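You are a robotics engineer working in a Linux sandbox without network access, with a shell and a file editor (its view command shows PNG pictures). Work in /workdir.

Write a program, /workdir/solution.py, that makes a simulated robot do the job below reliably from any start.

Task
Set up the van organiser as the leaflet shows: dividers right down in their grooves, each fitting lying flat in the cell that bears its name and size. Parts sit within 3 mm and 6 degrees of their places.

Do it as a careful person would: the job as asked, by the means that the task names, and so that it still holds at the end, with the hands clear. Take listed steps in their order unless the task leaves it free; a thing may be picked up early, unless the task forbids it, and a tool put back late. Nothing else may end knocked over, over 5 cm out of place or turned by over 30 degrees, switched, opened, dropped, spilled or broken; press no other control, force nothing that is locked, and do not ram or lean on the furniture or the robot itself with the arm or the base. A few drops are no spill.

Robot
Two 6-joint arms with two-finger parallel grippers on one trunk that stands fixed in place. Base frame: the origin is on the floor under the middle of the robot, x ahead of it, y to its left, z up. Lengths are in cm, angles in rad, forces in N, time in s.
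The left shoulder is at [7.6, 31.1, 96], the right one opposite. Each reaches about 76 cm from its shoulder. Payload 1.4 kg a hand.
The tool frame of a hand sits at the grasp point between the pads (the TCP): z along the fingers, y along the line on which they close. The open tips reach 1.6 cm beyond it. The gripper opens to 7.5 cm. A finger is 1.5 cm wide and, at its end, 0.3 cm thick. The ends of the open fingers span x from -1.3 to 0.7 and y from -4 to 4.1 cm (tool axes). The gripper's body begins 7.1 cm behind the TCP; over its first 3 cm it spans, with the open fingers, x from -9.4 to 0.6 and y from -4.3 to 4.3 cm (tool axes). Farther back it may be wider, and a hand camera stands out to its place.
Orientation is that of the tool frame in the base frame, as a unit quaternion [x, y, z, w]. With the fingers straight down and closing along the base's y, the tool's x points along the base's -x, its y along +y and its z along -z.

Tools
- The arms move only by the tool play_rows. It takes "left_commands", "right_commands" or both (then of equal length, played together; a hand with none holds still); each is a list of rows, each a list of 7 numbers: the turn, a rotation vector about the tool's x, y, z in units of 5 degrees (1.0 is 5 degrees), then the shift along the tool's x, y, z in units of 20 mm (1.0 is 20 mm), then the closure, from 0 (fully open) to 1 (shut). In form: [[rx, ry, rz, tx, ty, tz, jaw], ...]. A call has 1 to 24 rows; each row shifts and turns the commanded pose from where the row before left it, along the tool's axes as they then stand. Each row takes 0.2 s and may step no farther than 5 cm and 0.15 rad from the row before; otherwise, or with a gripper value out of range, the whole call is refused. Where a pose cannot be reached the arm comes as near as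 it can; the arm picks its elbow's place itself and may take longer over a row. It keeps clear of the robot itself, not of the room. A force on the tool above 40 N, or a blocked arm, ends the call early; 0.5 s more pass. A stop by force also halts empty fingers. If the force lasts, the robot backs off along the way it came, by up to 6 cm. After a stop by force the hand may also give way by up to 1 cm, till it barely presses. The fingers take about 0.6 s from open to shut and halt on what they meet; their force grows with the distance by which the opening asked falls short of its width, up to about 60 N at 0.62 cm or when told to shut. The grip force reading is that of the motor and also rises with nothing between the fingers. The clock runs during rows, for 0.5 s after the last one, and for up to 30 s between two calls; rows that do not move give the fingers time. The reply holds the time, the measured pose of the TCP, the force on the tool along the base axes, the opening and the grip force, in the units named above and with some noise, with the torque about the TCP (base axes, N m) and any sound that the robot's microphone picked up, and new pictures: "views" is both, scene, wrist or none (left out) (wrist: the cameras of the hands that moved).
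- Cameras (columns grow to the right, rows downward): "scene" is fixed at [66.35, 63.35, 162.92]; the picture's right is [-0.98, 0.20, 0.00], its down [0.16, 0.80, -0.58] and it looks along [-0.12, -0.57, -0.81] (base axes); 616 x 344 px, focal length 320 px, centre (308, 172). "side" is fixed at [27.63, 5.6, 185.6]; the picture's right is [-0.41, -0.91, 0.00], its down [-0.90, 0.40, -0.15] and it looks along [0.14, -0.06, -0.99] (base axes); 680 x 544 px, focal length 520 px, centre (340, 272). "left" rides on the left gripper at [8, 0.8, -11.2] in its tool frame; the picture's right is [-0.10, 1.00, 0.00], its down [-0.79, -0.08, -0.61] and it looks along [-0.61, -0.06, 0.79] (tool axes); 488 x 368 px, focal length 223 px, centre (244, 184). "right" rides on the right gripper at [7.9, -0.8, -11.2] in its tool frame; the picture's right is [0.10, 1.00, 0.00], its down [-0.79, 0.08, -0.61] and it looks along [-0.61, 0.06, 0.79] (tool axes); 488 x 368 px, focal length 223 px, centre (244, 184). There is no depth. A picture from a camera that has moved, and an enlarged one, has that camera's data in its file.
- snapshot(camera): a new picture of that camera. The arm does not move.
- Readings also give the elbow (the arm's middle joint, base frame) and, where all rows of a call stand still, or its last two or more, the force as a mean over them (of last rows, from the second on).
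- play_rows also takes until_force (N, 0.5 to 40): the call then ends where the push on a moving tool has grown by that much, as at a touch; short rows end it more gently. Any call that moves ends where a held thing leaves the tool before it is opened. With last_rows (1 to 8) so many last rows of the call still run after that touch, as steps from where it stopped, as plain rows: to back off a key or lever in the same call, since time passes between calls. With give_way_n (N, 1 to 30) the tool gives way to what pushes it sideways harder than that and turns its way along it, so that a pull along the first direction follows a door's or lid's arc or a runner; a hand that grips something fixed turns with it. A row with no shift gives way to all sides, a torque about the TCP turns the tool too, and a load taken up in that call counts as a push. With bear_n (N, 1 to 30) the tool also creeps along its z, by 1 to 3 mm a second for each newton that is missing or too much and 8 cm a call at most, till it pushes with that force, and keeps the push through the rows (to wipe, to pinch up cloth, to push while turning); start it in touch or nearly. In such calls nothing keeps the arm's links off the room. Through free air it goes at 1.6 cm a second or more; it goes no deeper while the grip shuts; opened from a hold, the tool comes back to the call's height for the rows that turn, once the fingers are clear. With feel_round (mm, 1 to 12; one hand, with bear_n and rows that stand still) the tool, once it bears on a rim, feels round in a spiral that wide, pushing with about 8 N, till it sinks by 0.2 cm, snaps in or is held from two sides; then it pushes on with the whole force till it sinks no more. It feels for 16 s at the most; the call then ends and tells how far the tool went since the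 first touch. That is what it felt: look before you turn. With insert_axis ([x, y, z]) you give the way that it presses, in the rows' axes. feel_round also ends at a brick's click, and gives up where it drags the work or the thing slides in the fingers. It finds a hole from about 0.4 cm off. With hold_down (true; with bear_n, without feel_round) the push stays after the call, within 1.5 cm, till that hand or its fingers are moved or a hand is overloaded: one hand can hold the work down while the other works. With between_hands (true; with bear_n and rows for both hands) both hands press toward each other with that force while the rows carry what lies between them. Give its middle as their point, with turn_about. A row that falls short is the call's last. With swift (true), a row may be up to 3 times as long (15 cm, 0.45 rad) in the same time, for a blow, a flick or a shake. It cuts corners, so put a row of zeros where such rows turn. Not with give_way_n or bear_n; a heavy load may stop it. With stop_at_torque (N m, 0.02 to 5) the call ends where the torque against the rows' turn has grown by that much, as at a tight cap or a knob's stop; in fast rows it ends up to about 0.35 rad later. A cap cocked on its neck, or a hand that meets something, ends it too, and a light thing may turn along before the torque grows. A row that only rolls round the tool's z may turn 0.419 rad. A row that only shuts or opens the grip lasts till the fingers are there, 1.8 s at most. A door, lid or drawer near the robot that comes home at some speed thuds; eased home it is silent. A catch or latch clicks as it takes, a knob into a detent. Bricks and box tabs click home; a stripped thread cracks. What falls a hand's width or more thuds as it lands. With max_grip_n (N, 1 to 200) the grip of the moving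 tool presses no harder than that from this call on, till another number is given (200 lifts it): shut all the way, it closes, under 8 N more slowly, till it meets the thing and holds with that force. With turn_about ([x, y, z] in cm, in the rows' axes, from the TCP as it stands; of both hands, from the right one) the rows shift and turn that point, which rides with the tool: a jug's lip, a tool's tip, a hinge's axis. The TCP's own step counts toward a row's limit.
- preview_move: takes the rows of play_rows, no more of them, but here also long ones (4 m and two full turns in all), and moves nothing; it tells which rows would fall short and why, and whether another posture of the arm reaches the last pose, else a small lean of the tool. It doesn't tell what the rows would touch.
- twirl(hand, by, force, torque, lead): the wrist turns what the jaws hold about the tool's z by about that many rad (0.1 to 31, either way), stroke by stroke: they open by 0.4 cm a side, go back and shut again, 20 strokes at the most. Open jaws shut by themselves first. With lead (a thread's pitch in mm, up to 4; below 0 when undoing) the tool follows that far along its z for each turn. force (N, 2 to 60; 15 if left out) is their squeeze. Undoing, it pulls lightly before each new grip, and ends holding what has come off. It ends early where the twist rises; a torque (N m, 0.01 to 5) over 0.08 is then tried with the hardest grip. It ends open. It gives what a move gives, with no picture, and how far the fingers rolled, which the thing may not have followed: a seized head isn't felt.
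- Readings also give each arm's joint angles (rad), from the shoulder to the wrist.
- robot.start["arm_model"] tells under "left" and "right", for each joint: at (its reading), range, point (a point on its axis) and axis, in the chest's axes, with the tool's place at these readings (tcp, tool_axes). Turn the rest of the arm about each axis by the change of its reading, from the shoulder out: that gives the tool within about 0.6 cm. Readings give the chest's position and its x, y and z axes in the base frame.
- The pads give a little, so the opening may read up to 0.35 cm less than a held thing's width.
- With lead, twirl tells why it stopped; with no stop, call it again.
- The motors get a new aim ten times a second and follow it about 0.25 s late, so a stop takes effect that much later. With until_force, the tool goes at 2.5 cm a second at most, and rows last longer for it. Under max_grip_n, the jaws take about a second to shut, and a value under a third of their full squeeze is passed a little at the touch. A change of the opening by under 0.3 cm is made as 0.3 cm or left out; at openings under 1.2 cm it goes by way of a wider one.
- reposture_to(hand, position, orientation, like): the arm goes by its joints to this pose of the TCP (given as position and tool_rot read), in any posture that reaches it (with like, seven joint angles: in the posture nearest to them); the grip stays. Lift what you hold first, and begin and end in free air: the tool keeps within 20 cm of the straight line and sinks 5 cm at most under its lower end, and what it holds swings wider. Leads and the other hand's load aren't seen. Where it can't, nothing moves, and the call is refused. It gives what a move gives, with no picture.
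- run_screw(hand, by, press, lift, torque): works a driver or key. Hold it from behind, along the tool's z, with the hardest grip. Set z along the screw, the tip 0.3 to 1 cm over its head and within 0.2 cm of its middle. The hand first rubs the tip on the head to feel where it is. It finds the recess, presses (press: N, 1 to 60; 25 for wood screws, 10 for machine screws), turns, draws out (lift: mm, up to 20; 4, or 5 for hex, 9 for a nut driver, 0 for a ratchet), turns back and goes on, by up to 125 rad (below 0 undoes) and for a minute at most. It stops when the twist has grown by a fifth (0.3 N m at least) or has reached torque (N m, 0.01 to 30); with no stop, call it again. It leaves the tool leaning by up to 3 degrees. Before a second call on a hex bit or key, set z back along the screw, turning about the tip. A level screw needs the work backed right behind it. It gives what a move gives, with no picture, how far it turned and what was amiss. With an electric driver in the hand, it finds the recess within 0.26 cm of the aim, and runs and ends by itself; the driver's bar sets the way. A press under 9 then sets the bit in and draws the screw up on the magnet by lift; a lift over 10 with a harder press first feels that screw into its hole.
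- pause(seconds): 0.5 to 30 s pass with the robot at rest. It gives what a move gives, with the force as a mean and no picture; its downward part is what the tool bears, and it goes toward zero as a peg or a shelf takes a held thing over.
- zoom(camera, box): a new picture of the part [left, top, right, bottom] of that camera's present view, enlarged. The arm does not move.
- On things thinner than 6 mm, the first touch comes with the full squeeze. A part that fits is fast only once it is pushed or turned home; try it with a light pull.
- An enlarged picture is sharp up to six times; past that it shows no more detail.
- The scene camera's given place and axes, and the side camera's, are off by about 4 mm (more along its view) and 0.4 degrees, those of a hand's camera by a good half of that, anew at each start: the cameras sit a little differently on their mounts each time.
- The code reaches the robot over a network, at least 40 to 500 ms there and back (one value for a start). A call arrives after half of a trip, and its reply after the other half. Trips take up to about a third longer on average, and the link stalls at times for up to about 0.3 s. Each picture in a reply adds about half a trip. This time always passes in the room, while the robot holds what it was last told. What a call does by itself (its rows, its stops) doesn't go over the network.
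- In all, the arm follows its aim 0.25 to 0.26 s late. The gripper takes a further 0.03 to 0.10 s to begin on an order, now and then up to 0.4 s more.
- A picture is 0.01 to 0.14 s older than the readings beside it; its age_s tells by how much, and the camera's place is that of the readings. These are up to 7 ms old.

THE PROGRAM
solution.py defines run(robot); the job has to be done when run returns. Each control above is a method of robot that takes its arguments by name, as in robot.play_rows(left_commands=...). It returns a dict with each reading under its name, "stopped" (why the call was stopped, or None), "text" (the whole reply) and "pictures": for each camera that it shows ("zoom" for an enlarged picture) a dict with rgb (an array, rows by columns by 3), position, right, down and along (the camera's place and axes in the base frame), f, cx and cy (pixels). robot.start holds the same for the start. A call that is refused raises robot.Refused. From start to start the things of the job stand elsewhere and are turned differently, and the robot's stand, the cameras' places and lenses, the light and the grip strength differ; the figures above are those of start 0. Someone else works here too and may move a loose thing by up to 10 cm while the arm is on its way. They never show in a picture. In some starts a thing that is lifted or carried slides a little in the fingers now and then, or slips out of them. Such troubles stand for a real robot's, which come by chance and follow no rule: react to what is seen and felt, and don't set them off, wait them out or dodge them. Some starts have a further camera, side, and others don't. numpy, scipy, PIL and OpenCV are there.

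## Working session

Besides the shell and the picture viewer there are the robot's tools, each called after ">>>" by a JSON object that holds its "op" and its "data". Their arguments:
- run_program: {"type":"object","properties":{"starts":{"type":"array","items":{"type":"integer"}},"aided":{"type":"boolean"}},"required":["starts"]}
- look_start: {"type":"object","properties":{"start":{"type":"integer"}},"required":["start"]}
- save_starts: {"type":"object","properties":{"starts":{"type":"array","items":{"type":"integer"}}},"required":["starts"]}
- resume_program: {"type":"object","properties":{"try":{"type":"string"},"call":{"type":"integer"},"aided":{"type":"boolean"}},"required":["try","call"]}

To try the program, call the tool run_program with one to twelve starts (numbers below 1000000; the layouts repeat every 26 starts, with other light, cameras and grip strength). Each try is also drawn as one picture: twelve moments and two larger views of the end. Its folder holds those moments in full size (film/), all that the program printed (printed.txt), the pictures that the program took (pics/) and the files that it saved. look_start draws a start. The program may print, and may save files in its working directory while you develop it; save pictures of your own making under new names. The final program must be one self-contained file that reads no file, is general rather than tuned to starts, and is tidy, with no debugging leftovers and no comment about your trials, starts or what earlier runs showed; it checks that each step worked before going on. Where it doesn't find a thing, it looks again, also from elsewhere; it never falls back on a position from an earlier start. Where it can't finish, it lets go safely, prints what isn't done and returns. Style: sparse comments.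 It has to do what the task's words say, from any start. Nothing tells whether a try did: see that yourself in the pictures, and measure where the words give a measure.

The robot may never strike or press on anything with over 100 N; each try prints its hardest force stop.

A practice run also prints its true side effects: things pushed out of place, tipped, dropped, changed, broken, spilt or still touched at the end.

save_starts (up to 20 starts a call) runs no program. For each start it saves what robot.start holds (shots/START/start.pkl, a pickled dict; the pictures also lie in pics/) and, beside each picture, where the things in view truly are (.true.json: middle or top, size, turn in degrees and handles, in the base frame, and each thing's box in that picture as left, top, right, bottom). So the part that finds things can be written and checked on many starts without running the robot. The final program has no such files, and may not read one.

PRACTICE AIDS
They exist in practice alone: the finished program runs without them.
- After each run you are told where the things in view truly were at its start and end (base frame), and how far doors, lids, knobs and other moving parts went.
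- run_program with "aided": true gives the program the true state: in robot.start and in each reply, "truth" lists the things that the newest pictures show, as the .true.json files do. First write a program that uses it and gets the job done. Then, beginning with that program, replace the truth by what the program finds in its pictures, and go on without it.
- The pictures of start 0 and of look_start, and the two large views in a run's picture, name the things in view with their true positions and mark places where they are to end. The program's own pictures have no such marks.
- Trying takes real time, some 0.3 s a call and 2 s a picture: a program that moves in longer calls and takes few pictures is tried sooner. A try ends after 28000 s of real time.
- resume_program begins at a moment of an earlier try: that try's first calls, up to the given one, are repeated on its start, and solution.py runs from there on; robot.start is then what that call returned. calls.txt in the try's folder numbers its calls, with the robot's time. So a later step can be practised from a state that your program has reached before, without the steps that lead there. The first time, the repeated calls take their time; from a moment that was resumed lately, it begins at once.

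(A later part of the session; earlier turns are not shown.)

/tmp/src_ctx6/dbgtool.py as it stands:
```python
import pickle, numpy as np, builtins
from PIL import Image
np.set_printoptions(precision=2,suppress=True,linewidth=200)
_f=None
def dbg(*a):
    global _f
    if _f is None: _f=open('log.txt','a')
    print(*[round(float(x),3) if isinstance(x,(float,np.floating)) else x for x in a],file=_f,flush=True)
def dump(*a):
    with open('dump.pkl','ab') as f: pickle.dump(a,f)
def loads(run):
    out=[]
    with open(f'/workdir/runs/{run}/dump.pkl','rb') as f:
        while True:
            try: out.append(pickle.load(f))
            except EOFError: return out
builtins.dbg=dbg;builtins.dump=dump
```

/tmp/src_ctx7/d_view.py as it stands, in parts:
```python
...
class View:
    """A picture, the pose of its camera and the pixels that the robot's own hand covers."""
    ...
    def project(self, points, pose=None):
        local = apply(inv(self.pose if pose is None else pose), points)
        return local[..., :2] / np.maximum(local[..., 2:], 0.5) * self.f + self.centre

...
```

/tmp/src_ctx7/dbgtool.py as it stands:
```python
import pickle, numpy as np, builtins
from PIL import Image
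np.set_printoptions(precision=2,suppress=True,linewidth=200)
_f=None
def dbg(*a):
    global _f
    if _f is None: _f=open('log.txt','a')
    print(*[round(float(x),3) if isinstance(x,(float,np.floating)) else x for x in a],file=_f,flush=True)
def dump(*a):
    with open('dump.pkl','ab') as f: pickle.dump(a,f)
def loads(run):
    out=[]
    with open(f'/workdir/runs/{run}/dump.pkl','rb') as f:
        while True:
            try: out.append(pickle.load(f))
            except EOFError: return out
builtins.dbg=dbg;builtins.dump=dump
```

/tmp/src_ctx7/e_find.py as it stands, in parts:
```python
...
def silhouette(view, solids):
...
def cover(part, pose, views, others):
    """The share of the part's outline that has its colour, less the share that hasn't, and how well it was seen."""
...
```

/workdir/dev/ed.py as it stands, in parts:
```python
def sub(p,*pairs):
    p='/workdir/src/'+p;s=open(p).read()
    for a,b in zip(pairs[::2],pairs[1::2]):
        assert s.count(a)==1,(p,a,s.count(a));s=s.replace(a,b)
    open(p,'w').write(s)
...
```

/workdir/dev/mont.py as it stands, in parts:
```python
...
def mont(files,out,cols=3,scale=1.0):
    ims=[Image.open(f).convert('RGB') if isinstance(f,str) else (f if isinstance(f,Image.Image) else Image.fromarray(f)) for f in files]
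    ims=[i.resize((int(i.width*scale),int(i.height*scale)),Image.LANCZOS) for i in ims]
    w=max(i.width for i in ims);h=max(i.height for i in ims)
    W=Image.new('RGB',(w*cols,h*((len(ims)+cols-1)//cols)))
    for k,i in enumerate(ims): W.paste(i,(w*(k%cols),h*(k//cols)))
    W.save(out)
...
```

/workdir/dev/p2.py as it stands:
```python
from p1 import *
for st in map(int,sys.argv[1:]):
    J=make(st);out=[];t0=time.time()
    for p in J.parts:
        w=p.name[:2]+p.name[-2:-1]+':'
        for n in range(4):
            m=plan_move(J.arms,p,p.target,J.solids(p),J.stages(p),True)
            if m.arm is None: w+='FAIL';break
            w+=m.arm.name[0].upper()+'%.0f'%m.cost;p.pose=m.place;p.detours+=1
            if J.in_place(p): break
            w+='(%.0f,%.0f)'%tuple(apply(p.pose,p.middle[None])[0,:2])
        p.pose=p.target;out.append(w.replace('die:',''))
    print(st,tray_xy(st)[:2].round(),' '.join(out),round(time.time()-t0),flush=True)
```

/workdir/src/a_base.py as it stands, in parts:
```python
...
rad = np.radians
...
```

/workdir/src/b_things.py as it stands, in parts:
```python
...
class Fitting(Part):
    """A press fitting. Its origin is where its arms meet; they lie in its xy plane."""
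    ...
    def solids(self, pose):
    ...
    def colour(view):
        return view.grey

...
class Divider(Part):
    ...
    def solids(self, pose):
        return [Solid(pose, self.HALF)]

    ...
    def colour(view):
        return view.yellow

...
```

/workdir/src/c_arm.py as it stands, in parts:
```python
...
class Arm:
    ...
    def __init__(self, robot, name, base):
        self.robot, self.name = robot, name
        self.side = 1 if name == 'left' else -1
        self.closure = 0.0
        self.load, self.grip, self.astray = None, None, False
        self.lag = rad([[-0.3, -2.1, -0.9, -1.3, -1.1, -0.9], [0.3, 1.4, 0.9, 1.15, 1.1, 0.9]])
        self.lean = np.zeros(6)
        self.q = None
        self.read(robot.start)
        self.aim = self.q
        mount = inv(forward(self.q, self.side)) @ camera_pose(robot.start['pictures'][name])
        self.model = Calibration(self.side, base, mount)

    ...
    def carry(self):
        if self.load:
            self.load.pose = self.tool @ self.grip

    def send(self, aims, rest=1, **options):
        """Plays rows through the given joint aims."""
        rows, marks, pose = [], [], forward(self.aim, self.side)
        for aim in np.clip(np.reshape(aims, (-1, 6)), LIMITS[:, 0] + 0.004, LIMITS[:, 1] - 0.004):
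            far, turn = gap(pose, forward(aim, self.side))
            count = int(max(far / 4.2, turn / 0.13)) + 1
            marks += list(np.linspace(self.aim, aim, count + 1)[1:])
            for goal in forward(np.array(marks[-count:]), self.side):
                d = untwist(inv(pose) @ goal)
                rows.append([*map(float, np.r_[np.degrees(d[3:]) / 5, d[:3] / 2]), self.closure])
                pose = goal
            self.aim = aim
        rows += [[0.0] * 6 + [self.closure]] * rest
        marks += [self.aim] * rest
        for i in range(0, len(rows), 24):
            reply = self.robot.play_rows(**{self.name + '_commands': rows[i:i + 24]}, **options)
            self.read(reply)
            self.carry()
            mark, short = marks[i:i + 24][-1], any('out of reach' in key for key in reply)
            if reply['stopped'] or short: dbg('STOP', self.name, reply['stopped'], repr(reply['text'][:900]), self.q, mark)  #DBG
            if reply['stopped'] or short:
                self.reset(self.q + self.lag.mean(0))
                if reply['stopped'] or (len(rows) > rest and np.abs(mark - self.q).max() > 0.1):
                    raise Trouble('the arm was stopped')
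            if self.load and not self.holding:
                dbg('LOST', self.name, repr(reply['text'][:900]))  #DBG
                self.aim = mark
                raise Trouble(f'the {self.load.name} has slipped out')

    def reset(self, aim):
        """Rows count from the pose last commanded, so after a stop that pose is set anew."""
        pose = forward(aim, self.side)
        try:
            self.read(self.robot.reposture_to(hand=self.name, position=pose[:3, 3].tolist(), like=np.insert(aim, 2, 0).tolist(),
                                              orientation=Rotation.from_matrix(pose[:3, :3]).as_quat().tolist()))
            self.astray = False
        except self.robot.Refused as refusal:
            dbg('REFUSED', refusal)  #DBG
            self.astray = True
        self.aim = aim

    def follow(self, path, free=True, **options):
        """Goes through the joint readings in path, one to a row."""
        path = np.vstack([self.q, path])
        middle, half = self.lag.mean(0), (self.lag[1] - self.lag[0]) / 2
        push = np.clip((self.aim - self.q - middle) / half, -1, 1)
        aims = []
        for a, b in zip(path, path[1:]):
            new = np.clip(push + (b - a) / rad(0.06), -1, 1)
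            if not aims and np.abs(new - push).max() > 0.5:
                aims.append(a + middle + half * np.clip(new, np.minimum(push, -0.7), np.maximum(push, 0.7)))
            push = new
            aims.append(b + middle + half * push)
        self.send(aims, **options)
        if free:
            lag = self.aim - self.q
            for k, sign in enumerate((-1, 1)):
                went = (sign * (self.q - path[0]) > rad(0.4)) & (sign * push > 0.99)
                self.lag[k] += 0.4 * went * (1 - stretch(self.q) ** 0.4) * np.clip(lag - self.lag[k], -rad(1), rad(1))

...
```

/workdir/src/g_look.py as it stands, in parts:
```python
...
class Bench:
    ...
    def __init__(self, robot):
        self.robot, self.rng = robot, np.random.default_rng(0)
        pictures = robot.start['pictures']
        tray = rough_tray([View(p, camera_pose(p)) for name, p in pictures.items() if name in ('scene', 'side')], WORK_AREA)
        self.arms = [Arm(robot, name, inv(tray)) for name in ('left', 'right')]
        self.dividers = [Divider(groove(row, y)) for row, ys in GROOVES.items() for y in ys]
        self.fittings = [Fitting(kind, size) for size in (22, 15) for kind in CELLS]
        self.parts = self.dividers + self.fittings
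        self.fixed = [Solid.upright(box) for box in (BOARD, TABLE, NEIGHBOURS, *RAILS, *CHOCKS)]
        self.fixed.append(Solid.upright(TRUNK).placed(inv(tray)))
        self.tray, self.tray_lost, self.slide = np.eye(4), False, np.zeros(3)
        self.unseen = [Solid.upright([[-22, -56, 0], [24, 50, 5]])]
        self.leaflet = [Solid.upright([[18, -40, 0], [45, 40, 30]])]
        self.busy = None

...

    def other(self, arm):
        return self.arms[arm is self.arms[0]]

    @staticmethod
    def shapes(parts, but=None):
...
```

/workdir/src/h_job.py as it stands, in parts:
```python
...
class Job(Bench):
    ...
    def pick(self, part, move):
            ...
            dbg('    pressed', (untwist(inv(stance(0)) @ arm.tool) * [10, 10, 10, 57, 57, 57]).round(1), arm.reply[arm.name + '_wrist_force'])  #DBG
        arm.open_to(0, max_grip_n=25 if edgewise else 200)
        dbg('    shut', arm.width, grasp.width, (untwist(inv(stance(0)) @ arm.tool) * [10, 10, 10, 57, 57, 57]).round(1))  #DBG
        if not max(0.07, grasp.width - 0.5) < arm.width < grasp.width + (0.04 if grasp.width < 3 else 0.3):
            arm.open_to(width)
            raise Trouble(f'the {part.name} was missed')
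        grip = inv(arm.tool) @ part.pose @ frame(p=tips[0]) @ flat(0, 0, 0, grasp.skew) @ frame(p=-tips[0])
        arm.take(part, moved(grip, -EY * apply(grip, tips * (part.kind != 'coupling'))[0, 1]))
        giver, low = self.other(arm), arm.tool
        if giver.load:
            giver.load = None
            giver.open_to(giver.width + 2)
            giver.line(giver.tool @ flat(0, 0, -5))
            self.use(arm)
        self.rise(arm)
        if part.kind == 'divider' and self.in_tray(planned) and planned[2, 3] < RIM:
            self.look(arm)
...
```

>>> {"op": "run_program", "data": {"starts": [12], "aided": true}}

```text
start 12: the program ran to its end; ended at 88 s after 25 calls; force stops 0; side effects: none; picture: runs/032_start12/film.png
truly, at the start (base frame, cm): large cross middle [33.9, -31.6, 74.2], turned 41.0 degrees; yellow divider middle [42.8, 27.0, 75.0], turned -90.0 degrees; large tee middle [49.3, -50.8, 74.5], turned -169.0 degrees; yellow divider middle [42.8, 23.6, 75.0], turned -90.0 degrees; large elbow middle [57.0, 18.5, 74.5], turned 77.0 degrees; yellow divider middle [42.8, 20.2, 75.0], turned -90.0 degrees; large coupling middle [39.0, -54.3, 74.5], turned 113.0 degrees; small coupling middle [70.0, 20.7, 73.0], turned 94.0 degrees; yellow divider middle [42.8, 16.8, 75.0], turned -90.0 degrees; small elbow middle [58.9, -35.7, 74.2], turned -155.0 degrees; yellow divider middle [42.8, 13.4, 75.0], turned -90.0 degrees; small tee middle [63.6, -47.6, 74.2], turned -106.0 degrees; yellow divider middle [42.8, 10.0, 75.0], turned -90.0 degrees; small cross middle [48.9, -39.3, 74.2], turned -164.0 degrees; van organiser middle [51.3, -13.0, 75.2], turned -90.0 degrees; organiser kit board middle [50.3, -13.0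, 73.2], turned -90.0 degrees
truly, at the end (base frame, cm): large cross middle [33.9, -31.6, 74.2], turned 41.0 degrees; yellow divider middle [42.8, 27.0, 75.0], turned -90.0 degrees; large tee middle [49.3, -50.8, 74.5], turned -169.0 degrees; yellow divider middle [42.8, 23.6, 75.0], turned -90.0 degrees; large elbow middle [57.0, 18.5, 74.5], turned 77.0 degrees; yellow divider middle [42.8, 20.2, 75.0], turned -90.0 degrees; large coupling middle [39.0, -54.3, 74.5], turned 113.0 degrees; small coupling middle [70.0, 20.7, 73.0], turned 94.0 degrees; yellow divider middle [42.8, 16.8, 75.0], turned -90.0 degrees; small elbow middle [58.9, -35.7, 74.2], turned -155.0 degrees; yellow divider middle [42.8, 13.4, 75.0], turned -90.0 degrees; small tee middle [63.6, -47.6, 74.2], turned -106.0 degrees; yellow divider middle [42.8, 10.0, 75.0], turned -90.0 degrees; small cross middle [48.9, -39.3, 74.2], turned -164.0 degrees; blue valve cap middle [58.3, 51.5, 73.5], turned -90.0 degrees; red thermometer middle [59.8, 44.6, 74.3], turned -90.0 degrees
before left far aim-q [ 0.4  1.6 -1.2 -1.7 -0.8  0.7] miss [-0.3  0.  -0.1]
before left park aim-q [-0.4 -1.3  0.9  1.3  0.4 -0.9] miss [-0.1  0.1  0.3]
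before right far aim-q [-0.4  1.6 -1.2 -1.7 -1.1 -1.1] miss [-0.3  0.1 -0.1]
before right park aim-q [-0.3 -1.1  0.8  1.1 -1.  -0.8] miss [-0.1  0.1  0.3]
after right reposture left far aim-q [ 0.5  1.6 -1.5 -1.3 -0.5  1. ] miss [-0.2  0.  -0.2]
after right reposture left park aim-q [-0.2 -1.2  1.1  1.1  0.6 -0.6] miss [-0.1  0.1  0.4]
after right reposture right far aim-q [ 0.4  1.6 -1.2 -1.6  0.3  0.8] miss [-0.2  0.2 -0. ]
after right reposture right park aim-q [-0.2 -1.3  0.8  1.1  0.8 -0.8] miss [-0.2 -0.   0.3]
['right hand out of reach, approached as far as the arm can'] None
after right out of reach left far aim-q [ 0.4  1.4 -1.1 -1.7 -0.5  1.1] miss [-0.2 -0.  -0.2]
after right out of reach left park aim-q [-0.4 -1.2  1.   1.4  0.8 -0.8] miss [-0.   0.1  0.4]
reset right far aim-q [ 0.3 -2.5  1.2 -1.5  1.3 -0.9] miss [ 0.   0.1 -0.2]
reset right park aim-q [-0.5 -1.5  1.   0.8  0.3 -1.1] miss [-0.3  0.   0.4]
stop: stopped in row 1 (right hand): the force on the tool changed by as much as was asked; the commanded pose now lies on the row's line, as far along as the tool got
stop, both reset left far aim-q [ 0.4  1.2 -0.9 -1.8 -0.4  1. ] miss [-0.2 -0.1 -0.3]
stop, both reset left park aim-q [-0.6 -1.3  0.9  1.3  0.6 -1.2] miss [0.  0.  0.3]
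stop, both reset right far aim-q [ 0.2  1.7 -1.5 -1.3 -0.4  0.7] miss [-0.1  0.2 -0. ]
stop, both reset right park aim-q [-0.5 -1.1  0.7  1.1  0.3 -0.8] miss [-0.2 -0.   0.4]
```

```bash
cd /workdir && python3 - <<'E'
import sys; sys.path.insert(0,'dev')
from ed import *
sub('c_arm.py',
"        self.load, self.grip, self.astray = None, None, False\n",
"        self.load, self.grip, self.twin, self.astray = None, None, None, False\n",
"""                self.reset(self.q + self.lag.mean(0))
""",
"""                self.reset(self.q + self.lag.mean(0))
                if reply['stopped']:
                    self.twin.reset(self.twin.aim)
""",
'''"""Rows count from the pose last commanded, so after a stop that pose is set anew."""''',
'''"""Rows count from the pose last commanded. A stop shifts that pose for both hands, so it is set anew."""''',
"""        self.aim = aim

    def follow""",
"""        self.aim = aim
        self.carry()

    def follow""",
"""            lag = self.aim - self.q
            for k""",
"""            lag = self.aim - self.q
            if np.abs(lag).max() > rad(3.5): dbg('LAG', self.name, np.degrees(lag), self.q)  #DBG
            for k""")
sub('g_look.py',
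"""        self.dividers = [Divider""",
"""        self.arms[1].twin, self.arms[0].twin = self.arms
        self.dividers = [Divider""",
"""    def other(self, arm):
        return self.arms[arm is self.arms[0]]

""", "")
E
sed -i 's/self\.other(arm)/arm.twin/g' src/g_look.py src/h_job.py; grep -n "\.other(" src/*.py dev/wrap.py dev/p1.py dev/p2.py; sed -n 436,474p runs/029_start111/log.txt | cut -c1-170; echo ...; grep -n "cross 22" runs/029_start111/log.txt | tail -22 | cut -c1-170
```

```text
    stray coupling 22 [-11.    4.    5.6] -0.048 [-10.66   6.08   8.93]
    stray coupling 22 [-11.   10.5   5.6] -0.051 [-10.65   7.4    8.44]
    stray coupling 22 [-3.   7.5  0.8] -0.097 [-1.68  8.39  2.86]
      look left [-0.37  0.16  0.2 ] [105 112 251 261] 
      look left [1.37 1.27 1.19] [ 61  65 190 205] 
      look left no tray [0 0 0 0] 
      look left [-2.3   9.85 -0.36] [ 43  46 125 128] 
SHOVED 0.29 -0.767 0.002 False
      look left no tray [0 0 0 0] MISSING
      look left [-0.41  0.41 -0.22] [252 273 371 393] 
      look right [-0.34  0.3  -0.11] [142 183 277 336] 
      look right no tray [ 38  99 161 233] 
      look right no tray [0 0 0 0] 
      look right no tray [0 0 0 0] 
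      look right no tray [0 0 0 0] 
      look right [ 0.54 -0.9   0.34] [249 274 356 382] 
    cover cross 22 -0.352 3.222
    cover tee 22 0.572 1.951
    cover elbow 22 0.853 2.878
    cover cross 15 0.775 5.325
    cover tee 15 0.608 5.82
    cover elbow 15 0.786 3.717
    cover coupling 15 0.713 2.018
    stray cross 22 [ 4.5 12.5  2.6] 0.368 [ 4.64 11.86  2.81]
    stray cross 22 [4.5 7.5 3.2] 0.391 [ 4.63 12.14  2.65]
    stray cross 22 [ 9.5 12.   2. ] 0.383 [ 4.51 11.95  2.73]
    stray cross 22 [ -2.5 -12.    0.8] -0.086 [ 4.09 -4.87  4.13]
    stray coupling 22 [ -2.5 -12.    0.8] -0.035 [ -1.99 -11.8    2.84]
    stray coupling 22 [-3.   7.5  0.8] -0.15 [3.21 2.3  4.47]
    stray coupling 22 [ 8.5 12.   3.2] -0.146 [ 6.05 10.97  4.66]
    stray coupling 22 [-3.  -1.5  0.8] -0.068 [ 4.81 -4.38  4.49]
DONE coupling 22 1 1715.0
      look right [ 0.7  -0.14  0.21] [ 62  65 129 132] 
    112 inspect cross 15 0.77 d [-0.2 -0.6  0.   0.   0.  -0. ] ERR [ 0.2 -0.2 -0.4] yaw -0.1 tilt 0/0
      look right [ 0.15 -0.65 -0.36] [ 73  93 119 139] 
    113 inspect cross 15 0.74 d [ 0.1  0.4 -0.   0.   0.   0.1] ERR [-0.2 -0.2 -0.4] yaw 0.0 tilt 0/0
      look right no tray [18 18 49 49] 
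    114 inspect cross 15 0.76 d [-1.2 -1.2  0.  -0.   0.   0.1] ERR [ 1.5 -1.3 -0.3] yaw 0.0 tilt 0/0
PUT cross 15 right 2.4 from [ -1.  -25.5   1. ] to [ -5.  -12.1   1.4] w 1.93 skew 0.0 gc 1.4 z [ 0.34  0.07 -0.94] 1751.7
...
700:    stray cross 22 [ 2.5 11.5  3.2] 0.149 [ 4.41 11.47  2.59]
701:    stray cross 22 [ 5.5 15.5  2. ] 0.15 [ 4.21 11.35  2.54]
702:    stray cross 22 [5.5 7.5 3.2] 0.153 [ 4.44 12.2   2.66]
735:    stray cross 22 [ 3.  11.5  3.2] 0.263 [ 4.4  11.83  2.76]
736:    stray cross 22 [ 6. -6.  2.] 0.1 [ 4.9  -6.94  2.73]
737:    stray cross 22 [ 6.  15.5  2. ] 0.265 [ 4.41 11.86  2.73]
738:    stray cross 22 [ 8.5 11.   2. ] 0.27 [ 4.37 11.88  2.99]
839:    219 inspect cross 22 0.81 d [  0.8 -10.6  -9.3 -25.2   1.    0.3] ERR [ 0.5 -0.3 -0. ] yaw -0.4 tilt 0/0 tray [ 0.3 -0.1] 0.3/0
840:DONE cross 22 0 3134.4
852:    cover cross 22 -0.471 2.491
859:    stray cross 22 [ -9.5 -14.    0.2] -0.005 [ -9.47 -11.32   3.48]
860:    stray cross 22 [-10.   -6.5   0.2] 0.037 [-10.44  -5.25   4.15]
861:    stray cross 22 [-10.   -1.5   0.2] 0.041 [-10.45  -5.06   3.85]
862:    stray cross 22 [-10.    3.5   0.2] 0.017 [-10.52   3.32   3.65]
885:    stray cross 22 [ 4.5 14.5  2.6] 0.097 [ 4.62 11.84  2.63]
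886:    stray cross 22 [5.  9.5 2. ] 0.101 [ 4.83 11.9   2.61]
887:    stray cross 22 [ -9.5 -18.    0.2] -0.181 [ -6.97 -17.25   2.61]
888:    stray cross 22 [-10.5   0.    2.6] -0.127 [-7.12 -3.53  5.65]
911:    stray cross 22 [ 4.5 14.   2.6] 0.149 [ 4.52 11.82  2.97]
912:    stray cross 22 [ 8.5 11.   2. ] 0.153 [ 4.53 11.92  2.86]
913:    stray cross 22 [ 1.5 10.   3.8] 0.153 [ 4.7  11.84  2.98]
914:    stray cross 22 [5.5 7.  2.6] 0.159 [ 4.69 12.18  2.92]
```

```bash
cd /workdir && cat src/e_find.py
```

```text
from d_view import *  #DEV

# ---------------------------------------------------------------- finding things

CELL = 0.25
MAP_X, MAP_Y = np.meshgrid(np.arange(-26, 40, CELL), np.arange(-60, 54, CELL), indexing='ij')


def ground_height(x, y):
    xy = np.stack([x, y], -1)
    board = TABLE[1, 2] * np.clip(box_distance(xy, BOARD[:, :2]) / 3 + 0.3, 0, 1)
    return np.where((np.abs(x) < HALF_X) & (np.abs(y) < HALF_Y), FLOOR, board)


def from_above(views, images, z):
    """The images' mean on the map, at height z; near and steep views count most."""
    points = np.stack([MAP_X, MAP_Y, 0 * MAP_X + z], -1)
    total, count = 0, 0
    for view, image in zip(views, images):
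        way = view.eye - points
        value = sample(image, view.project(points))
        weight = view.shows(points) * (value != 0) * (unit(way)[..., 2] ** 2 * 30 / norm(way, axis=-1)) ** 2
        total, count = total + weight * value, count + weight
    return np.float32(total / (count + 0.01))


def stencil(solids, size):
    """The solids round the origin, seen from above on the map's grid."""
    x, y = np.meshgrid(*[np.arange(-size, size + 0.01, CELL)] * 2, indexing='ij')
    points = np.c_[x.ravel(), y.ravel(), 0 * x.ravel()]
    return np.min([s.distance(points) for s in solids], 0).reshape(x.shape)


def best_match(image, kernels):
    """For each cell of the map, the best response to any of the kernels, and which that is."""
    responses = np.array([cv2.filter2D(image, -1, k * CELL ** 2, borderType=cv2.BORDER_CONSTANT) for k in kernels])
    return responses.max(0), responses.argmax(0)


def find_leaflet(views):
    """The pose of the middle of the leaflet's front foot, or None."""
    image = from_above(views, [v.grey for v in views], TABLE[1, 2])
    yaws, kernels = rad(np.arange(-16, 17, 1.0)), []
    for yaw in yaws:
        u, v = np.meshgrid(np.arange(-11, 11.01, CELL), np.arange(-26, 26.01, CELL), indexing='ij')
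        d = box_distance(np.stack([u, v], -1) @ rot(EZ * yaw)[:2, :2], np.array([[0, -21.5], [30, 21.5]]))
        kernels.append(np.where(d < 0, 1.0, -1.0) * (np.abs(d) < 1.2) * (u * np.cos(yaw) + v * np.sin(yaw) < 4))
    score, which = best_match(image, kernels)
    i = np.unravel_index(np.where(MAP_X > BOARD[1, 0], score, -1).argmax(), score.shape)
    dbg('leaflet', score[i], MAP_X[i], MAP_Y[i], np.degrees(yaws[which[i]]))  #DBG
    return flat(MAP_X[i], MAP_Y[i], TABLE[1, 2], yaws[which[i]]) if score[i] > 40 else None


def leaflet_solids(foot):
    lean = rad(20)
    face = foot @ frame(rot(EY * lean)) @ flat(1.2, 0, 15.5)
    return [Solid(face, (1.5, 21.9, 16)), Solid(foot @ flat(13, 0, 5), (9, 21.9, 5))]


def silhouette(view, solids):
    mask = np.zeros(view.covered.shape, np.float32)
    for solid in solids:
        points = solid.outline()
        depth = (points - view.eye) @ view.pose[:3, 2] - 3
        front, back = points[depth > 0], points[depth <= 0]
        share = depth[depth > 0, None] / (depth[depth > 0, None] - depth[depth <= 0])
        if len(front):
            cut = front[:, None] + share[..., None] * (back - front[:, None])
            paint(mask, view.project(np.r_[front, cut.reshape(-1, 3)]))
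    return mask


def edges_in_view(view, edges, others):
    points, along, out, kind = edges
    use = view.shows(points)
    near = [s for s in others if s.bounds[1, 2] > points[:, 2].min() and box_distance(points.mean(0), s.bounds) < 14]
    use &= ~hidden_by(near + view.screens, points, view.eye)
    points, uv = points[use], view.project(points[use])
    normal = unit(view.project(points + 0.01 * along[use]) - uv)[:, ::-1] * [-1, 1]
    normal *= np.where(dot(view.project(points + 0.01 * out[use]) - uv, normal) < 0, -1, 1)[:, None]
    return points, uv, normal, kind[use]


def by_colour(view, part, uv, normal, kind, reach):
    """Where along each normal the part's colour ends, in pixels, and how sure that is."""
    steps = np.linspace(-reach, reach, 25)
    total = np.cumsum(profiles(part.colour(view), uv, normal, steps, 1.0), 1) / 12
    top = total.max(1)
    sure = np.minimum(top, top - total[:, -1]).clip(0, 0.3) / 0.3
    return steps[total.argmax(1)] + reach / 24, (kind == 0) * sure


def by_contrast(view, part, uv, normal, kind, reach):
    """Where along each normal the sharpest edge or dark line lies, in pixels, and how sure that is."""
    steps = np.arange(-int(2 * reach) - 5, int(2 * reach) + 6) * 0.5
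    level = gaussian_filter1d(np.log(profiles(view.rgb, uv, normal, steps, 3.0) + 8), 1.3, axis=1)
    bright = level.mean(-1)
    step = level[:, 6:-2] - level[:, 2:-6]
    step = np.abs(step.mean(-1)) + 1.5 * norm(step - step.mean(-1, keepdims=True), axis=-1)
    line = (bright[:, :-8] + bright[:, 8:]) / 2 - bright[:, 4:-4]
    dark = np.minimum(bright[:, :-8], bright[:, 8:]) - bright[:, 4:-4]
    is_line = (kind == 2)[:, None]
    shift, strength = best_peak(np.where(is_line, line, step), np.where(is_line, 2 * dark, step), steps[4:-4], reach)
    return shift, (strength / 0.1).clip(0, 1) ** 2


def by_hue(view, part, uv, normal, kind, reach):
    """Where along each normal the yellow falls off, in pixels, and how sure that is."""
    steps = np.arange(-int(2 * reach) - 5, int(2 * reach) + 6) * 0.5
    rgb = gaussian_filter1d(profiles(view.rgb, uv, normal, steps, 1.5), 1.3, axis=1)
    level = rgb @ [0.15, 0.5, -1] / (rgb.mean((1, 2))[:, None] + 20)
    bright = np.log(rgb[..., :2].sum(-1) + 10)
    fall = np.where(kind[:, None] == 0, level[:, 2:-6] - level[:, 6:-2], np.abs(bright[:, 2:-6] - bright[:, 6:-2]))
    inside = np.maximum(*[sample(view.yellow, uv[:, None] + (steps[4:-4, None] - d) * normal[:, None]) for d in (1, 2)])
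    shift, strength = best_peak(fall, fall * (inside > -0.9), steps[4:-4], reach)
    return shift, (strength / 0.12).clip(0, 1) ** 2


def fit_part(part, pose, views, others, stages, spread, axes=np.eye(4)):
    """Moves a part's pose till its edges meet those in the views. Returns it and the share of the edges met.

    stages are pairs of a way to find edges and how far it looks.
    spread is the doubt of the pose given, along and about the axes, which ride with the part.
    """
    def misfit(view, local, found, normal, sure, scale):
        seen = apply(inv(view.pose) @ held, local)
        g = view.f / scale / seen[:, 2:] * np.c_[normal, -dot(normal, seen[:, :2]) / seen[:, 2]]
        g = g @ view.pose[:3, :3].T @ held[:3, :3]
        miss = dot(found - view.project(apply(held, local)), normal) / scale
        return np.c_[g, np.cross(local, g)], miss, sure, 0 * miss + 0.3 / scale

    start, back, share = pose @ axes, inv(axes), 0.0
    held = start
    for measure, reach in stages:
        sights = []
        for view in views:
            points, uv, normal, kind = edges_in_view(view, part.edges(held @ back, view.eye), others)
            if len(points) >= 12:
                scale = view.f / ((points - view.eye) @ view.pose[:3, 2]).mean()
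                shift, sure = measure(view, part, uv, normal, kind, max(reach * scale, 1.5))
                sights.append((view, apply(inv(held), points), uv + shift[:, None] * normal, normal, sure, scale))
        if not sights:
            return held @ back, 0.0
        for _ in range(4):
            J, miss, sure, blur = map(np.concatenate, zip(*[misfit(*sight) for sight in sights]))
            weight = sure / (1 + (miss / (0.4 * reach)) ** 2) ** 2 / (0.6 * reach + blur) ** 2
            H = J.T @ (J * weight[:, None]) + np.diag(1 / spread ** 2)
            held = held @ twist(np.linalg.solve(H, J.T @ (weight * miss) - untwist(inv(start) @ held) / spread ** 2))
        share = (sure * (np.abs(miss) < 0.35 * reach)).sum() / max(len(miss), 25)
    pose = held @ back
    return pose, (share + yellowness(pose, views, others)) / 2 if part.kind == 'divider' else share


def yellowness(pose, views, others):
    """The share of a divider's top edge, or of its face, that has its colour."""
    top = np.linspace([-4.3, 0, 1.8], [4.3, 0, 1.8], 20)
    shares = []
    for view, points in itertools.product(views, (apply(pose, top), apply(pose, Divider.points))):
        seen = view.shows(points) & ~hidden_by(others + view.screens, points, view.eye)
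        shares.append((seen & (sample(view.yellow, view.project(points)) > -0.5)).sum() / max(seen.sum(), 8))
    return np.reshape(shares, (-1, 2)).max(1).mean()


def bevels_below(pose, views):
    """Whether more is missing of the two corners at a divider's -z than of those at its +z."""
    inward, total = np.arange(-0.25, 0.9, 0.02), 0
    for view, x, z in itertools.product(views, (1, -1), (1, -1)):
        u, v = np.meshgrid(x * (Divider.HALF[0] - inward), z * (Divider.HALF[2] - inward))
        points = apply(pose, np.stack([u, 0 * u, v], -1))
        patch = (sample(view.yellow, view.project(points)) + 1) / 2
        if view.shows(points).all() and patch[-12:, -12:].mean() > 0.8 and patch[:4, :4].mean() < 0.2:
            total -= z * np.clip((np.outer(patch[:, -12:].mean(1), patch[-12:].mean(0)) - patch).sum() * 0.02 ** 2, 0, 0.04) - z * 0.015
    dbg('    bevels', total)  #DBG
    return total > 0


def best_fit(fits):
    return max(fits, key=lambda fit: fit[1])


ROUGH = [(by_colour, reach) for reach in (1.1, 1.0, 0.8, 0.6, 0.5)]
FINE = [(by_contrast, reach) for reach in (0.35, 0.3, 0.2, 0.15, 0.1)]
YELLOW = [(by_hue, reach) for reach in (1.0, 0.7, 0.5, 0.3, 0.2, 0.12, 0.1)]
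SLID = np.array([1.5, 1.5, 0.03, 0.02, 0.02, 0.4])
LYING = np.array([0.5, 0.5, 0.005, 0.001, 0.001, 0.1])
NUDGED = np.array([0.6, 0.6, 0.06, 0.02, 0.02, 0.15])
LOOSE = np.array([1.5, 1.5, 0.4, 0.2, 0.2, 0.4])
GRIPPED = np.array([0.3, 0.1, 0.3, 0.05, 0.15, 0.04])
SWUNG = np.array([1.2, 0.2, 1.2, 0.1, 0.6, 0.1])
TOPPLED = np.array([0.5, 0.8, 0.8, 0.15, 0.15, 0.15])
EDGE_ON = np.array([0.08, 0.4, 0.08, 0.03, 0.008, 0.03])
FACE_ON = np.array([0.4, 0.02, 0.4, 0.005, 0.08, 0.005])
IN_PLANE = np.array([1.0, 0.02, 1.0, 0.005, 0.25, 0.003])


def cover(part, pose, views, others):
    """The share of the part's outline that has its colour, less the share that hasn't, and how well it was seen."""
    total, count = 0, 1e-6
    solids = part.solids(pose)
    near = [s for s in others if s.bounds[1, 2] > pose[2, 3] and box_distance(pose[:3, 3], s.bounds) < 12]
    for view in views:
        mask = silhouette(view, solids)
        way = view.eye - pose[:3, 3]
        front = [s for s in near if dot(np.clip(pose[:3, 3], *s.bounds)[:2] - pose[:2, 3], way[:2]) > 0]
        image = part.colour(view) * (1 - silhouette(view, front))
        uv = view.project(np.vstack([s.outline() for s in solids]))
        seen = (mask * (image != 0)).sum() / (mask.sum() + 1)
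        weight = (seen * ((uv > 0) & (uv < view.size)).all(1).mean()) ** 6 * unit(way)[2] ** 2 * (30 / norm(way)) ** 2
        total, count = total + weight * (mask * image).sum() / (seen * mask.sum() + 1), count + weight
    return total / count, count


def find_fittings(parts, views, others):
    """Poses for those of the parts that show in the views and are none of the other solids."""
    thin = [np.ones((int(0.45 * v.f / v.eye[2]) + 1,) * 2) for v in views]
    standing = [s for s in others if s.bounds[1, 2] > 0.6]
    images = [cv2.morphologyEx(v.grey, cv2.MORPH_OPEN, k) * (1 - silhouette(v, standing)) for v, k in zip(views, thin)]
    ground = ground_height(MAP_X, MAP_Y)
    image = from_above(views, images, ground + 1.1) - 0.1
    yaws = rad(np.arange(0, 360, 12))
    matches = []
    for part in parts:
        shapes = [stencil(part.solids(flat(0, 0, 0, yaw) @ flat(*-part.middle)), 5.5) for yaw in yaws]
        matches.append(best_match(image, [np.float32(d < -0.1) for d in shapes]))
    peak = np.max([score / area(part) ** 0.5 for part, (score, _) in zip(parts, matches)], 0)
    spots, scores, taken = [], [], []
    while len(spots) < len(parts) + 4 and peak.max() > 0.4:
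        i = np.unravel_index(peak.argmax(), peak.shape)
        apart = np.hypot(MAP_X - MAP_X[i], MAP_Y - MAP_Y[i])
        near = best_views(views, np.array([MAP_X[i], MAP_Y[i], 1.0]), 3)
        poses, worth = [], []
        for part, (score, which) in zip(parts, matches):
            j = np.unravel_index(np.where(apart < 2.6, score, -99).argmax(), score.shape)
            pose = flat(MAP_X[j], MAP_Y[j], ground[j] + part.radius, yaws[which[j]]) @ flat(*-part.middle)
            share = 0
            if score[j] / area(part) ** 0.5 > 0.55 * peak[i]:
                fits = [fit_part(part, pose, [v], standing, ROUGH, SLID)[0] for v in near]
                covers = np.array([cover(part, p, [v], standing) for p, v in zip(fits, near)]).reshape(-1, 2)
                share = covers[:, 0] @ covers[:, 1] / (covers[:, 1].sum() + 0.003)
                pose = fits[covers[:, 1].argmax()] if fits else pose
            poses.append(pose)
            worth.append((share - 0.05) * area(part))
        k = np.argmax(worth)
        middle = apply(poses[k], parts[k].middle[None])[0]
        if clearance(taken, poses[k][None], parts[k].balls)[0] > -1.2:
            taken += parts[k].solids(poses[k])
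            spots.append((middle, poses))
            scores.append(worth)
        cells = np.c_[MAP_X[apart < 9], MAP_Y[apart < 9], 0 * apart[apart < 9] + middle[2]]
        peak[apart < 9] *= np.min([s.distance(cells) for s in parts[k].solids(poses[k])], 0) > 1.2
        peak[apart < 3] = 0
    scores = np.reshape(scores, (-1, len(parts)))
    dbg('spots', np.c_[np.reshape([m for m, _ in spots], (-1, 3)), scores].round(1))  #DBG
    return {parts[k]: spots[i][1][k] for i, k in zip(*linear_sum_assignment(-scores.clip(0))) if scores[i, k] > 0}


def best_views(views, point, count):
    ring = point + 4.0 * radial(np.arange(8) * np.pi / 4)[0]
    worth = np.array([v.shows(ring).mean() ** 4 * unit(v.eye - point)[2] ** 2 / norm(v.eye - point) ** 2 for v in views])
    return [views[i] for i in np.argsort(-worth)[:count] if worth[i] > 0.1 * worth.max()]


def refine(part, pose, view, others, tray):
    """The exact pose of a fitting that lies about there, perhaps aslant, and the share of its edges that were met."""
    def fit(start, stages=ROUGH[2:] + FINE, spread=LOOSE):
        return fit_part(part, start, [view], others, stages, spread)

    best = fit(pose)
    middle = apply(pose, part.middle[None])[0]
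    for axis in radial(np.arange(6) * np.pi / 3)[0]:
        if best[1] < 0.78:
            tilted = frame(rot(axis * 0.35), middle + 0.3 * EZ * (middle[2] < 0.7)) @ flat(*-middle) @ pose
            beside = laid_flat(part, moved(pose, 1.3 * axis), tray)
            best = best_fit([best, fit(tilted), fit(beside, ROUGH[1:] + FINE, SLID)])
    best = best_fit([best, fit(best[0], FINE)])
    level = laid_flat(part, best[0], tray)
    if abs(level[2, 3] - best[0][2, 3]) < 0.5 and gap(level, part.upright(best[0]))[1] < 0.08:
        lying = fit(level, FINE, LYING)
        return lying if lying[1] > best[1] - 0.08 else best
    return best


def laid_flat(part, pose, tray):
    """The pose of a fitting that lies flat on whatever is under it."""
    pose = part.upright(pose)
    middle = apply(pose, part.middle[None])[0]
    height = TABLE[1, 2] * (box_distance(middle[:2], BOARD[:, :2]) > 0)
    if (np.abs(apply(inv(tray), middle[None])[0, :2]) < (HALF_X, HALF_Y)).all():
        height = FLOOR
    return flat(*middle[:2], height + part.radius, np.arctan2(pose[1, 0], pose[0, 0])) @ flat(*-part.middle)


def find_stray(part, views, alike, others, rng):
    """The pose of a part that may lie anyhow, or None. alike are the solids that might be taken for it."""
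    def evidence(points):
        shown = np.array([view.shows(points) for view in views])
        values = np.array([sample(image, view.project(points)) for view, image in zip(views, images)])
        return np.float32((shown * values).sum(0) / (shown.sum(0) + 1))

    def score(poses):
        cells = np.round((apply(poses, part.points - part.middle) - corner) / 0.25).astype(int)
        return volume[tuple(np.clip(cells, 0, np.array(volume.shape) - 1).T)].mean(0)

    images = []
    for view in views:
        thin = np.ones((int(0.4 * view.f / view.eye[2]) + 1,) * 2)
        image = cv2.morphologyEx(part.colour(view), cv2.MORPH_OPEN, thin) if part.kind != 'divider' else part.colour(view)
        image = np.maximum(image, 0.7 * silhouette(view, [s for s in others if s.bounds[1, 2] > 0.6]) - 1)
        images.append(np.where(cv2.dilate(silhouette(view, alike), thin) > 0, np.minimum(image, 0), image))
    x, y, z = np.meshgrid(MAP_X[::2, 0], MAP_Y[0, ::2], np.arange(-1, 7.1, 0.6), indexing='ij')
    rough = gaussian_filter(evidence(np.stack([x, y, z], -1)).clip(0) ** 2, (3, 3, 1.5), mode='constant')
    best = 0.25, None
    for _ in range(4):
        i = np.unravel_index(rough.argmax(), rough.shape)
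        peak = np.array([x[i], y[i], z[i]])
        rough[np.hypot(x - x[i], y - y[i]) < 5] = 0
        corner = np.r_[peak[:2] - 8, -1.75]
        cells = corner + np.moveaxis(np.indices((65, 65, 52)), 0, -1) * 0.25
        near = [s for s in others if box_distance(peak, s.bounds) < 9]
        inside = np.min([s.distance(cells.reshape(-1, 3)) for s in near], 0).reshape(cells.shape[:3]) < -0.15
        volume = gaussian_filter(np.where(inside, -1, evidence(cells)), 0.6)
        poses = frame(Rotation.from_quat(rng.normal(size=(20000, 4))).as_matrix(), peak + rng.normal(0, 1.2, (20000, 3)))
        poses = poses[np.argsort(-score(poses))[:240]]
        for size in np.geomspace(0.7, 0.08, 14):
            steps = twist(rng.normal(0, size, (16, len(poses), 6)) * [1, 1, 1, 0.3, 0.3, 0.3] * (np.arange(16) > 0)[:, None, None])
            scores = score((poses @ steps).reshape(-1, 4, 4)).reshape(16, -1)
            poses = (poses @ steps[scores.argmax(0), np.arange(len(poses))])[np.argsort(-scores.max(0))[:int(0.8 * len(poses))]]
        dbg('    stray', part.name, peak, scores.max(), poses[0, :3, 3])  #DBG
        if scores.max() > best[0]:
            best = scores.max(), part.upright(poses[0] @ flat(*-part.middle))
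    return best[1]


def area(part):
    return 2 * part.radius * (len(part.arms) * part.reach - (len(part.arms) - 2) * part.radius)
```

```bash
cd /workdir && grep -n "def grey" -A22 src/d_view.py; grep -h "cover " runs/02[3-9]_*/log.txt | awk '$5>0.5{print $4}' | sort -n | head -30 | tr '\n' ' '; grep -h "cover " runs/02[3-9]_*/log.txt | wc -l; python3 - <<'E'
import sys
sys.path[:0]=['/workdir/src','/workdir/dev']
from dbgtool import *
from h_job import *
from mont import mont
D=[d for d in loads('029_start111') if d[0]=='search']
d=D[2]
views=[View(*v) for v in d[1]]
P=dict(d[4])['cross 22'];print(len(views),P)
f=Fitting('cross',22)
ims=[]
for v in views:
    c=cover(f,P,[v],[])
    if c[1]>0.1:
        uv=v.project(P[None,:3,3])[0].astype(int);print(c,uv)
        box=(uv[0]-45,uv[1]-45,uv[0]+45,uv[1]+45)
        m=silhouette(v,f.solids(P))
        for a in (v.rgb,np.dstack([(f.colour(v)+1)*127]*2+[m*255])):
            ims.append(Image.fromarray(a.clip(0,255).astype(np.uint8)).crop(box).resize((200,200)))
mont(ims[:24],'/workdir/view/a.png',6,1)
E
```

```text
96:    def grey(self):
97-        """From 1 where a pixel is grey to -1 where it is the ground that should be there; 0 where that is unknown."""
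98-        outside, (wood, green, blue) = self.grounds
99-        unlike = [((self.tint - wood) @ [-0.4, 0.92] - 0.06) / 0.04,
100-                  ((self.tint - green) @ [0.93, 0.36] - 0.045) / 0.03,
101-                  ((self.tint - blue) @ [0.5, -0.87] - 0.17) / 0.08]
102-        grey = np.min([np.where(d < 0.5, u, 1) for d, u in zip(outside, unlike)], 0)
103-        grey = np.minimum(grey, (self.tint[..., 1] - wood[..., 1] + 0.15) / 0.05).clip(-1, 1)
104-        known = (box_distance(self.ground(TABLE[1, 2]), BENCH) < -0.3) & (self.covered < 0.1)
105-        return np.float32(grey * known)
106-
107-    @functools.cached_property
108-    def yellow(self):
109-        """From 1 where a pixel has the dividers' colour to -1 where it hasn't; 0 where the hand covers it."""
110-        yellow = np.minimum(-0.75 - self.tint[..., 1], self.tint[..., 0] - 0.05) / 0.1
111-        return np.float32(yellow.clip(-1, 1) * (self.covered < 0.1))
112-
113-    def blueness(self):
114-        rgb = cv2.GaussianBlur(self.rgb, (0, 0), 0.7)
115-        blue = rgb[..., 2] - rgb[..., 0] > 0.2 * rgb[..., 2] + 3
116-        return 2 * cv2.morphologyEx(blue.astype(np.float32), cv2.MORPH_CLOSE, np.ones((3, 3))) - 1
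117-
118-
-0.471 -0.36 -0.352 -0.275 -0.271 -0.256 -0.035 -0.021 0.092 0.12 0.153 0.182 0.207 0.261 0.327 0.33 0.377 0.379 0.397 0.412 0.423 0.441 0.455 0.464 0.482 0.492 0.494 0.499 0.501 0.506 179
17 [[ 1.   -0.01 -0.    4.92]
 [ 0.01  1.   -0.   12.01]
 [ 0.    0.    1.    1.7 ]
 [ 0.    0.    0.    1.  ]]
(np.float64(0.5617777372144959), np.float64(0.18986376816516987)) [ 31 127]
(np.float64(0.21794203725023456), np.float64(0.17919451290300453)) [361  17]
(np.float64(-0.4238373363154482), np.float64(1.4244308968817552)) [102  84]
```

View /workdir/view/a.png

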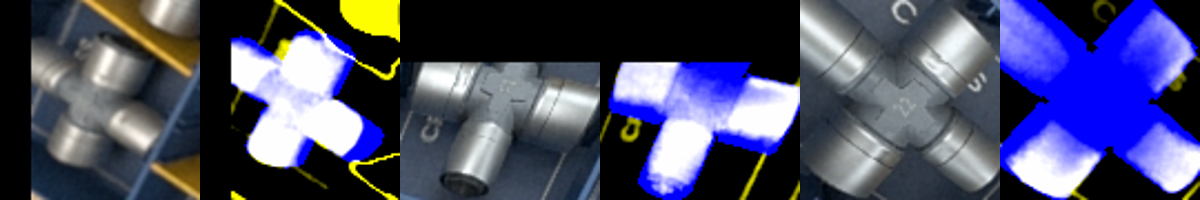

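```bash
cd /workdir && sed -n 1,95p src/d_view.py
```

```text
from c_arm import *  #DEV

# ---------------------------------------------------------------- pictures

def sample(image, uv):
    """Interpolated values of an image at any array of pixel places."""
    places = (np.clip(uv, -9, 9000).reshape(-1, 2) - 0.5).astype(np.float32)
    padded = np.r_[places, np.zeros((1000 - len(places) % 1000, 2), np.float32)].reshape(-1, 1000, 2)
    values = cv2.remap(image, padded, None, cv2.INTER_LINEAR, borderMode=cv2.BORDER_REPLICATE)
    return values.reshape(-1, *image.shape[2:])[:len(places)].reshape(uv.shape[:-1] + image.shape[2:])


def paint(mask, uv, value=1):
    hull = cv2.convexHull(np.round(np.clip(uv - 0.5, -4000, 4000) * 8).astype(np.int32))
    cv2.fillConvexPoly(mask, hull, value, shift=3)


class View:
    """A picture, the pose of its camera and the pixels that the robot's own hand covers."""

    def __init__(self, picture, pose, mount=None, width=0.0, tray=np.eye(4)):
        self.rgb = picture['rgb'].astype(np.float32)
        self.f, self.centre = picture['f'], np.array([picture['cx'], picture['cy']])
        self.size = np.array(self.rgb.shape[1::-1])
        self.pose, self.mount, self.tray = pose, mount, tray
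        self.screens = []  # solids that are in the way in this view alone
        self.covered = np.zeros(self.rgb.shape[:2], np.float32)
        if mount is not None:
            for side in (1, -1):
                corners = finger_corners(width, side)
                for part in zip(corners, corners[1:]):
                    paint(self.covered, self.project(np.vstack(part), mount))
            body = np.array(list(itertools.product((-10, 1.6), (-5.5, 5.5), (-6.6, -9))))
            paint(self.covered, self.project(body, mount))
            self.covered[int(max(0, self.centre[1] + 0.42 * self.f)):] = 1
            grow = int(self.f * 0.015) * 2 + 1
            self.covered = cv2.dilate(self.covered, np.ones((grow, grow)))

    @property
    def eye(self):
        return self.pose[:3, 3]

    def project(self, points, pose=None):
        local = apply(inv(self.pose if pose is None else pose), points)
        return local[..., :2] / np.maximum(local[..., 2:], 0.5) * self.f + self.centre

    def shows(self, points, border=3):
        uv = self.project(points)
        inside = ((uv > border) & (uv < self.size - border)).all(-1) & ((points - self.eye) @ self.pose[:3, 2] > 2)
        return inside & (sample(self.covered, uv) < 0.1)

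    def rays(self):
        u, v = np.meshgrid(*[(np.arange(n) + 0.5 - c) / self.f for n, c in zip(self.size, self.centre)])
        return np.stack([u, v, 0 * u + 1], -1) @ self.pose[:3, :3].T

    def ground(self, z):
        """Where each pixel's ray meets the level z."""
        return self.eye[:2] + self.rays[..., :2] * (z - self.eye[2]) / np.minimum(self.rays[..., 2:], -1e-3)

    def tint(self):
        """Log of red and of blue over green."""
        level = np.log(cv2.GaussianBlur(self.rgb, (0, 0), max(0.6, self.f / 600)) + 2)
        return level[..., ::2] - level[..., 1:2]

    def grounds(self):
        """For wood, table and tray: how far each pixel lies outside it, and its tint there in this light."""
        top, foot, rim = self.ground(0), self.ground(TABLE[1, 2]), self.ground(RIM)
        outer = np.outer((-1, 1), (HALF_X, HALF_Y))
        tray = np.minimum(*[box_distance((xy - self.tray[:2, 3]) @ self.tray[:2, :2], outer) for xy in (top, rim)])
        board = np.minimum(box_distance(top, BOARD[:, :2]), box_distance(foot, BOARD[:, :2]))
        outside = np.maximum(board, -tray), np.maximum(-board, box_distance(foot, BENCH)), tray
        few = np.s_[2::4, 2::4]
        tint, behind = self.tint[few], (foot[few][..., 0] > 16) & (np.abs(foot[few][..., 1]) < 36)
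        zones = [(d[few] < -0.4) & (self.covered[few] < 0.1) for d in outside]
        usual = np.array([[0.16, -0.29], [-0.1, -0.14], [-0.19, 0.24]])
        pure = [tint[zone & ~behind & (norm(tint - c, axis=-1) < 0.16)] for zone, c in zip(zones, usual)]
        share = np.array([len(p) / behind.size for p in pure])
        found = np.array([np.median(p, 0) if len(p) else c for p, c in zip(pure, usual)])
        cast = (share * [1, 1, 0.2]) @ (found - usual) / (share @ [1, 1, 0.2] + 0.005)
        blur = 0.4 * self.f / max(self.eye[2], 5)
        tints = []
        for zone, c, near in zip(zones, np.where(share[:, None] > 0.04, found, usual + cast), (0.06, 0.045, 0.12)):
            local = c
            for _ in range(4):
                w = np.float32(zone & (norm(tint - local, axis=-1) < near))[..., None]
                total = cv2.GaussianBlur(np.dstack([w * tint, w]), (0, 0), blur)
                wide = ((w * tint).sum((0, 1)) + 30 * c) / (w.sum() + 30)
                local = (total[..., :2] + 0.02 * wide) / (total[..., 2:] + 0.02)
            tints.append(cv2.resize(np.float32(local), tuple(map(int, self.size))))
        return outside, tints
```

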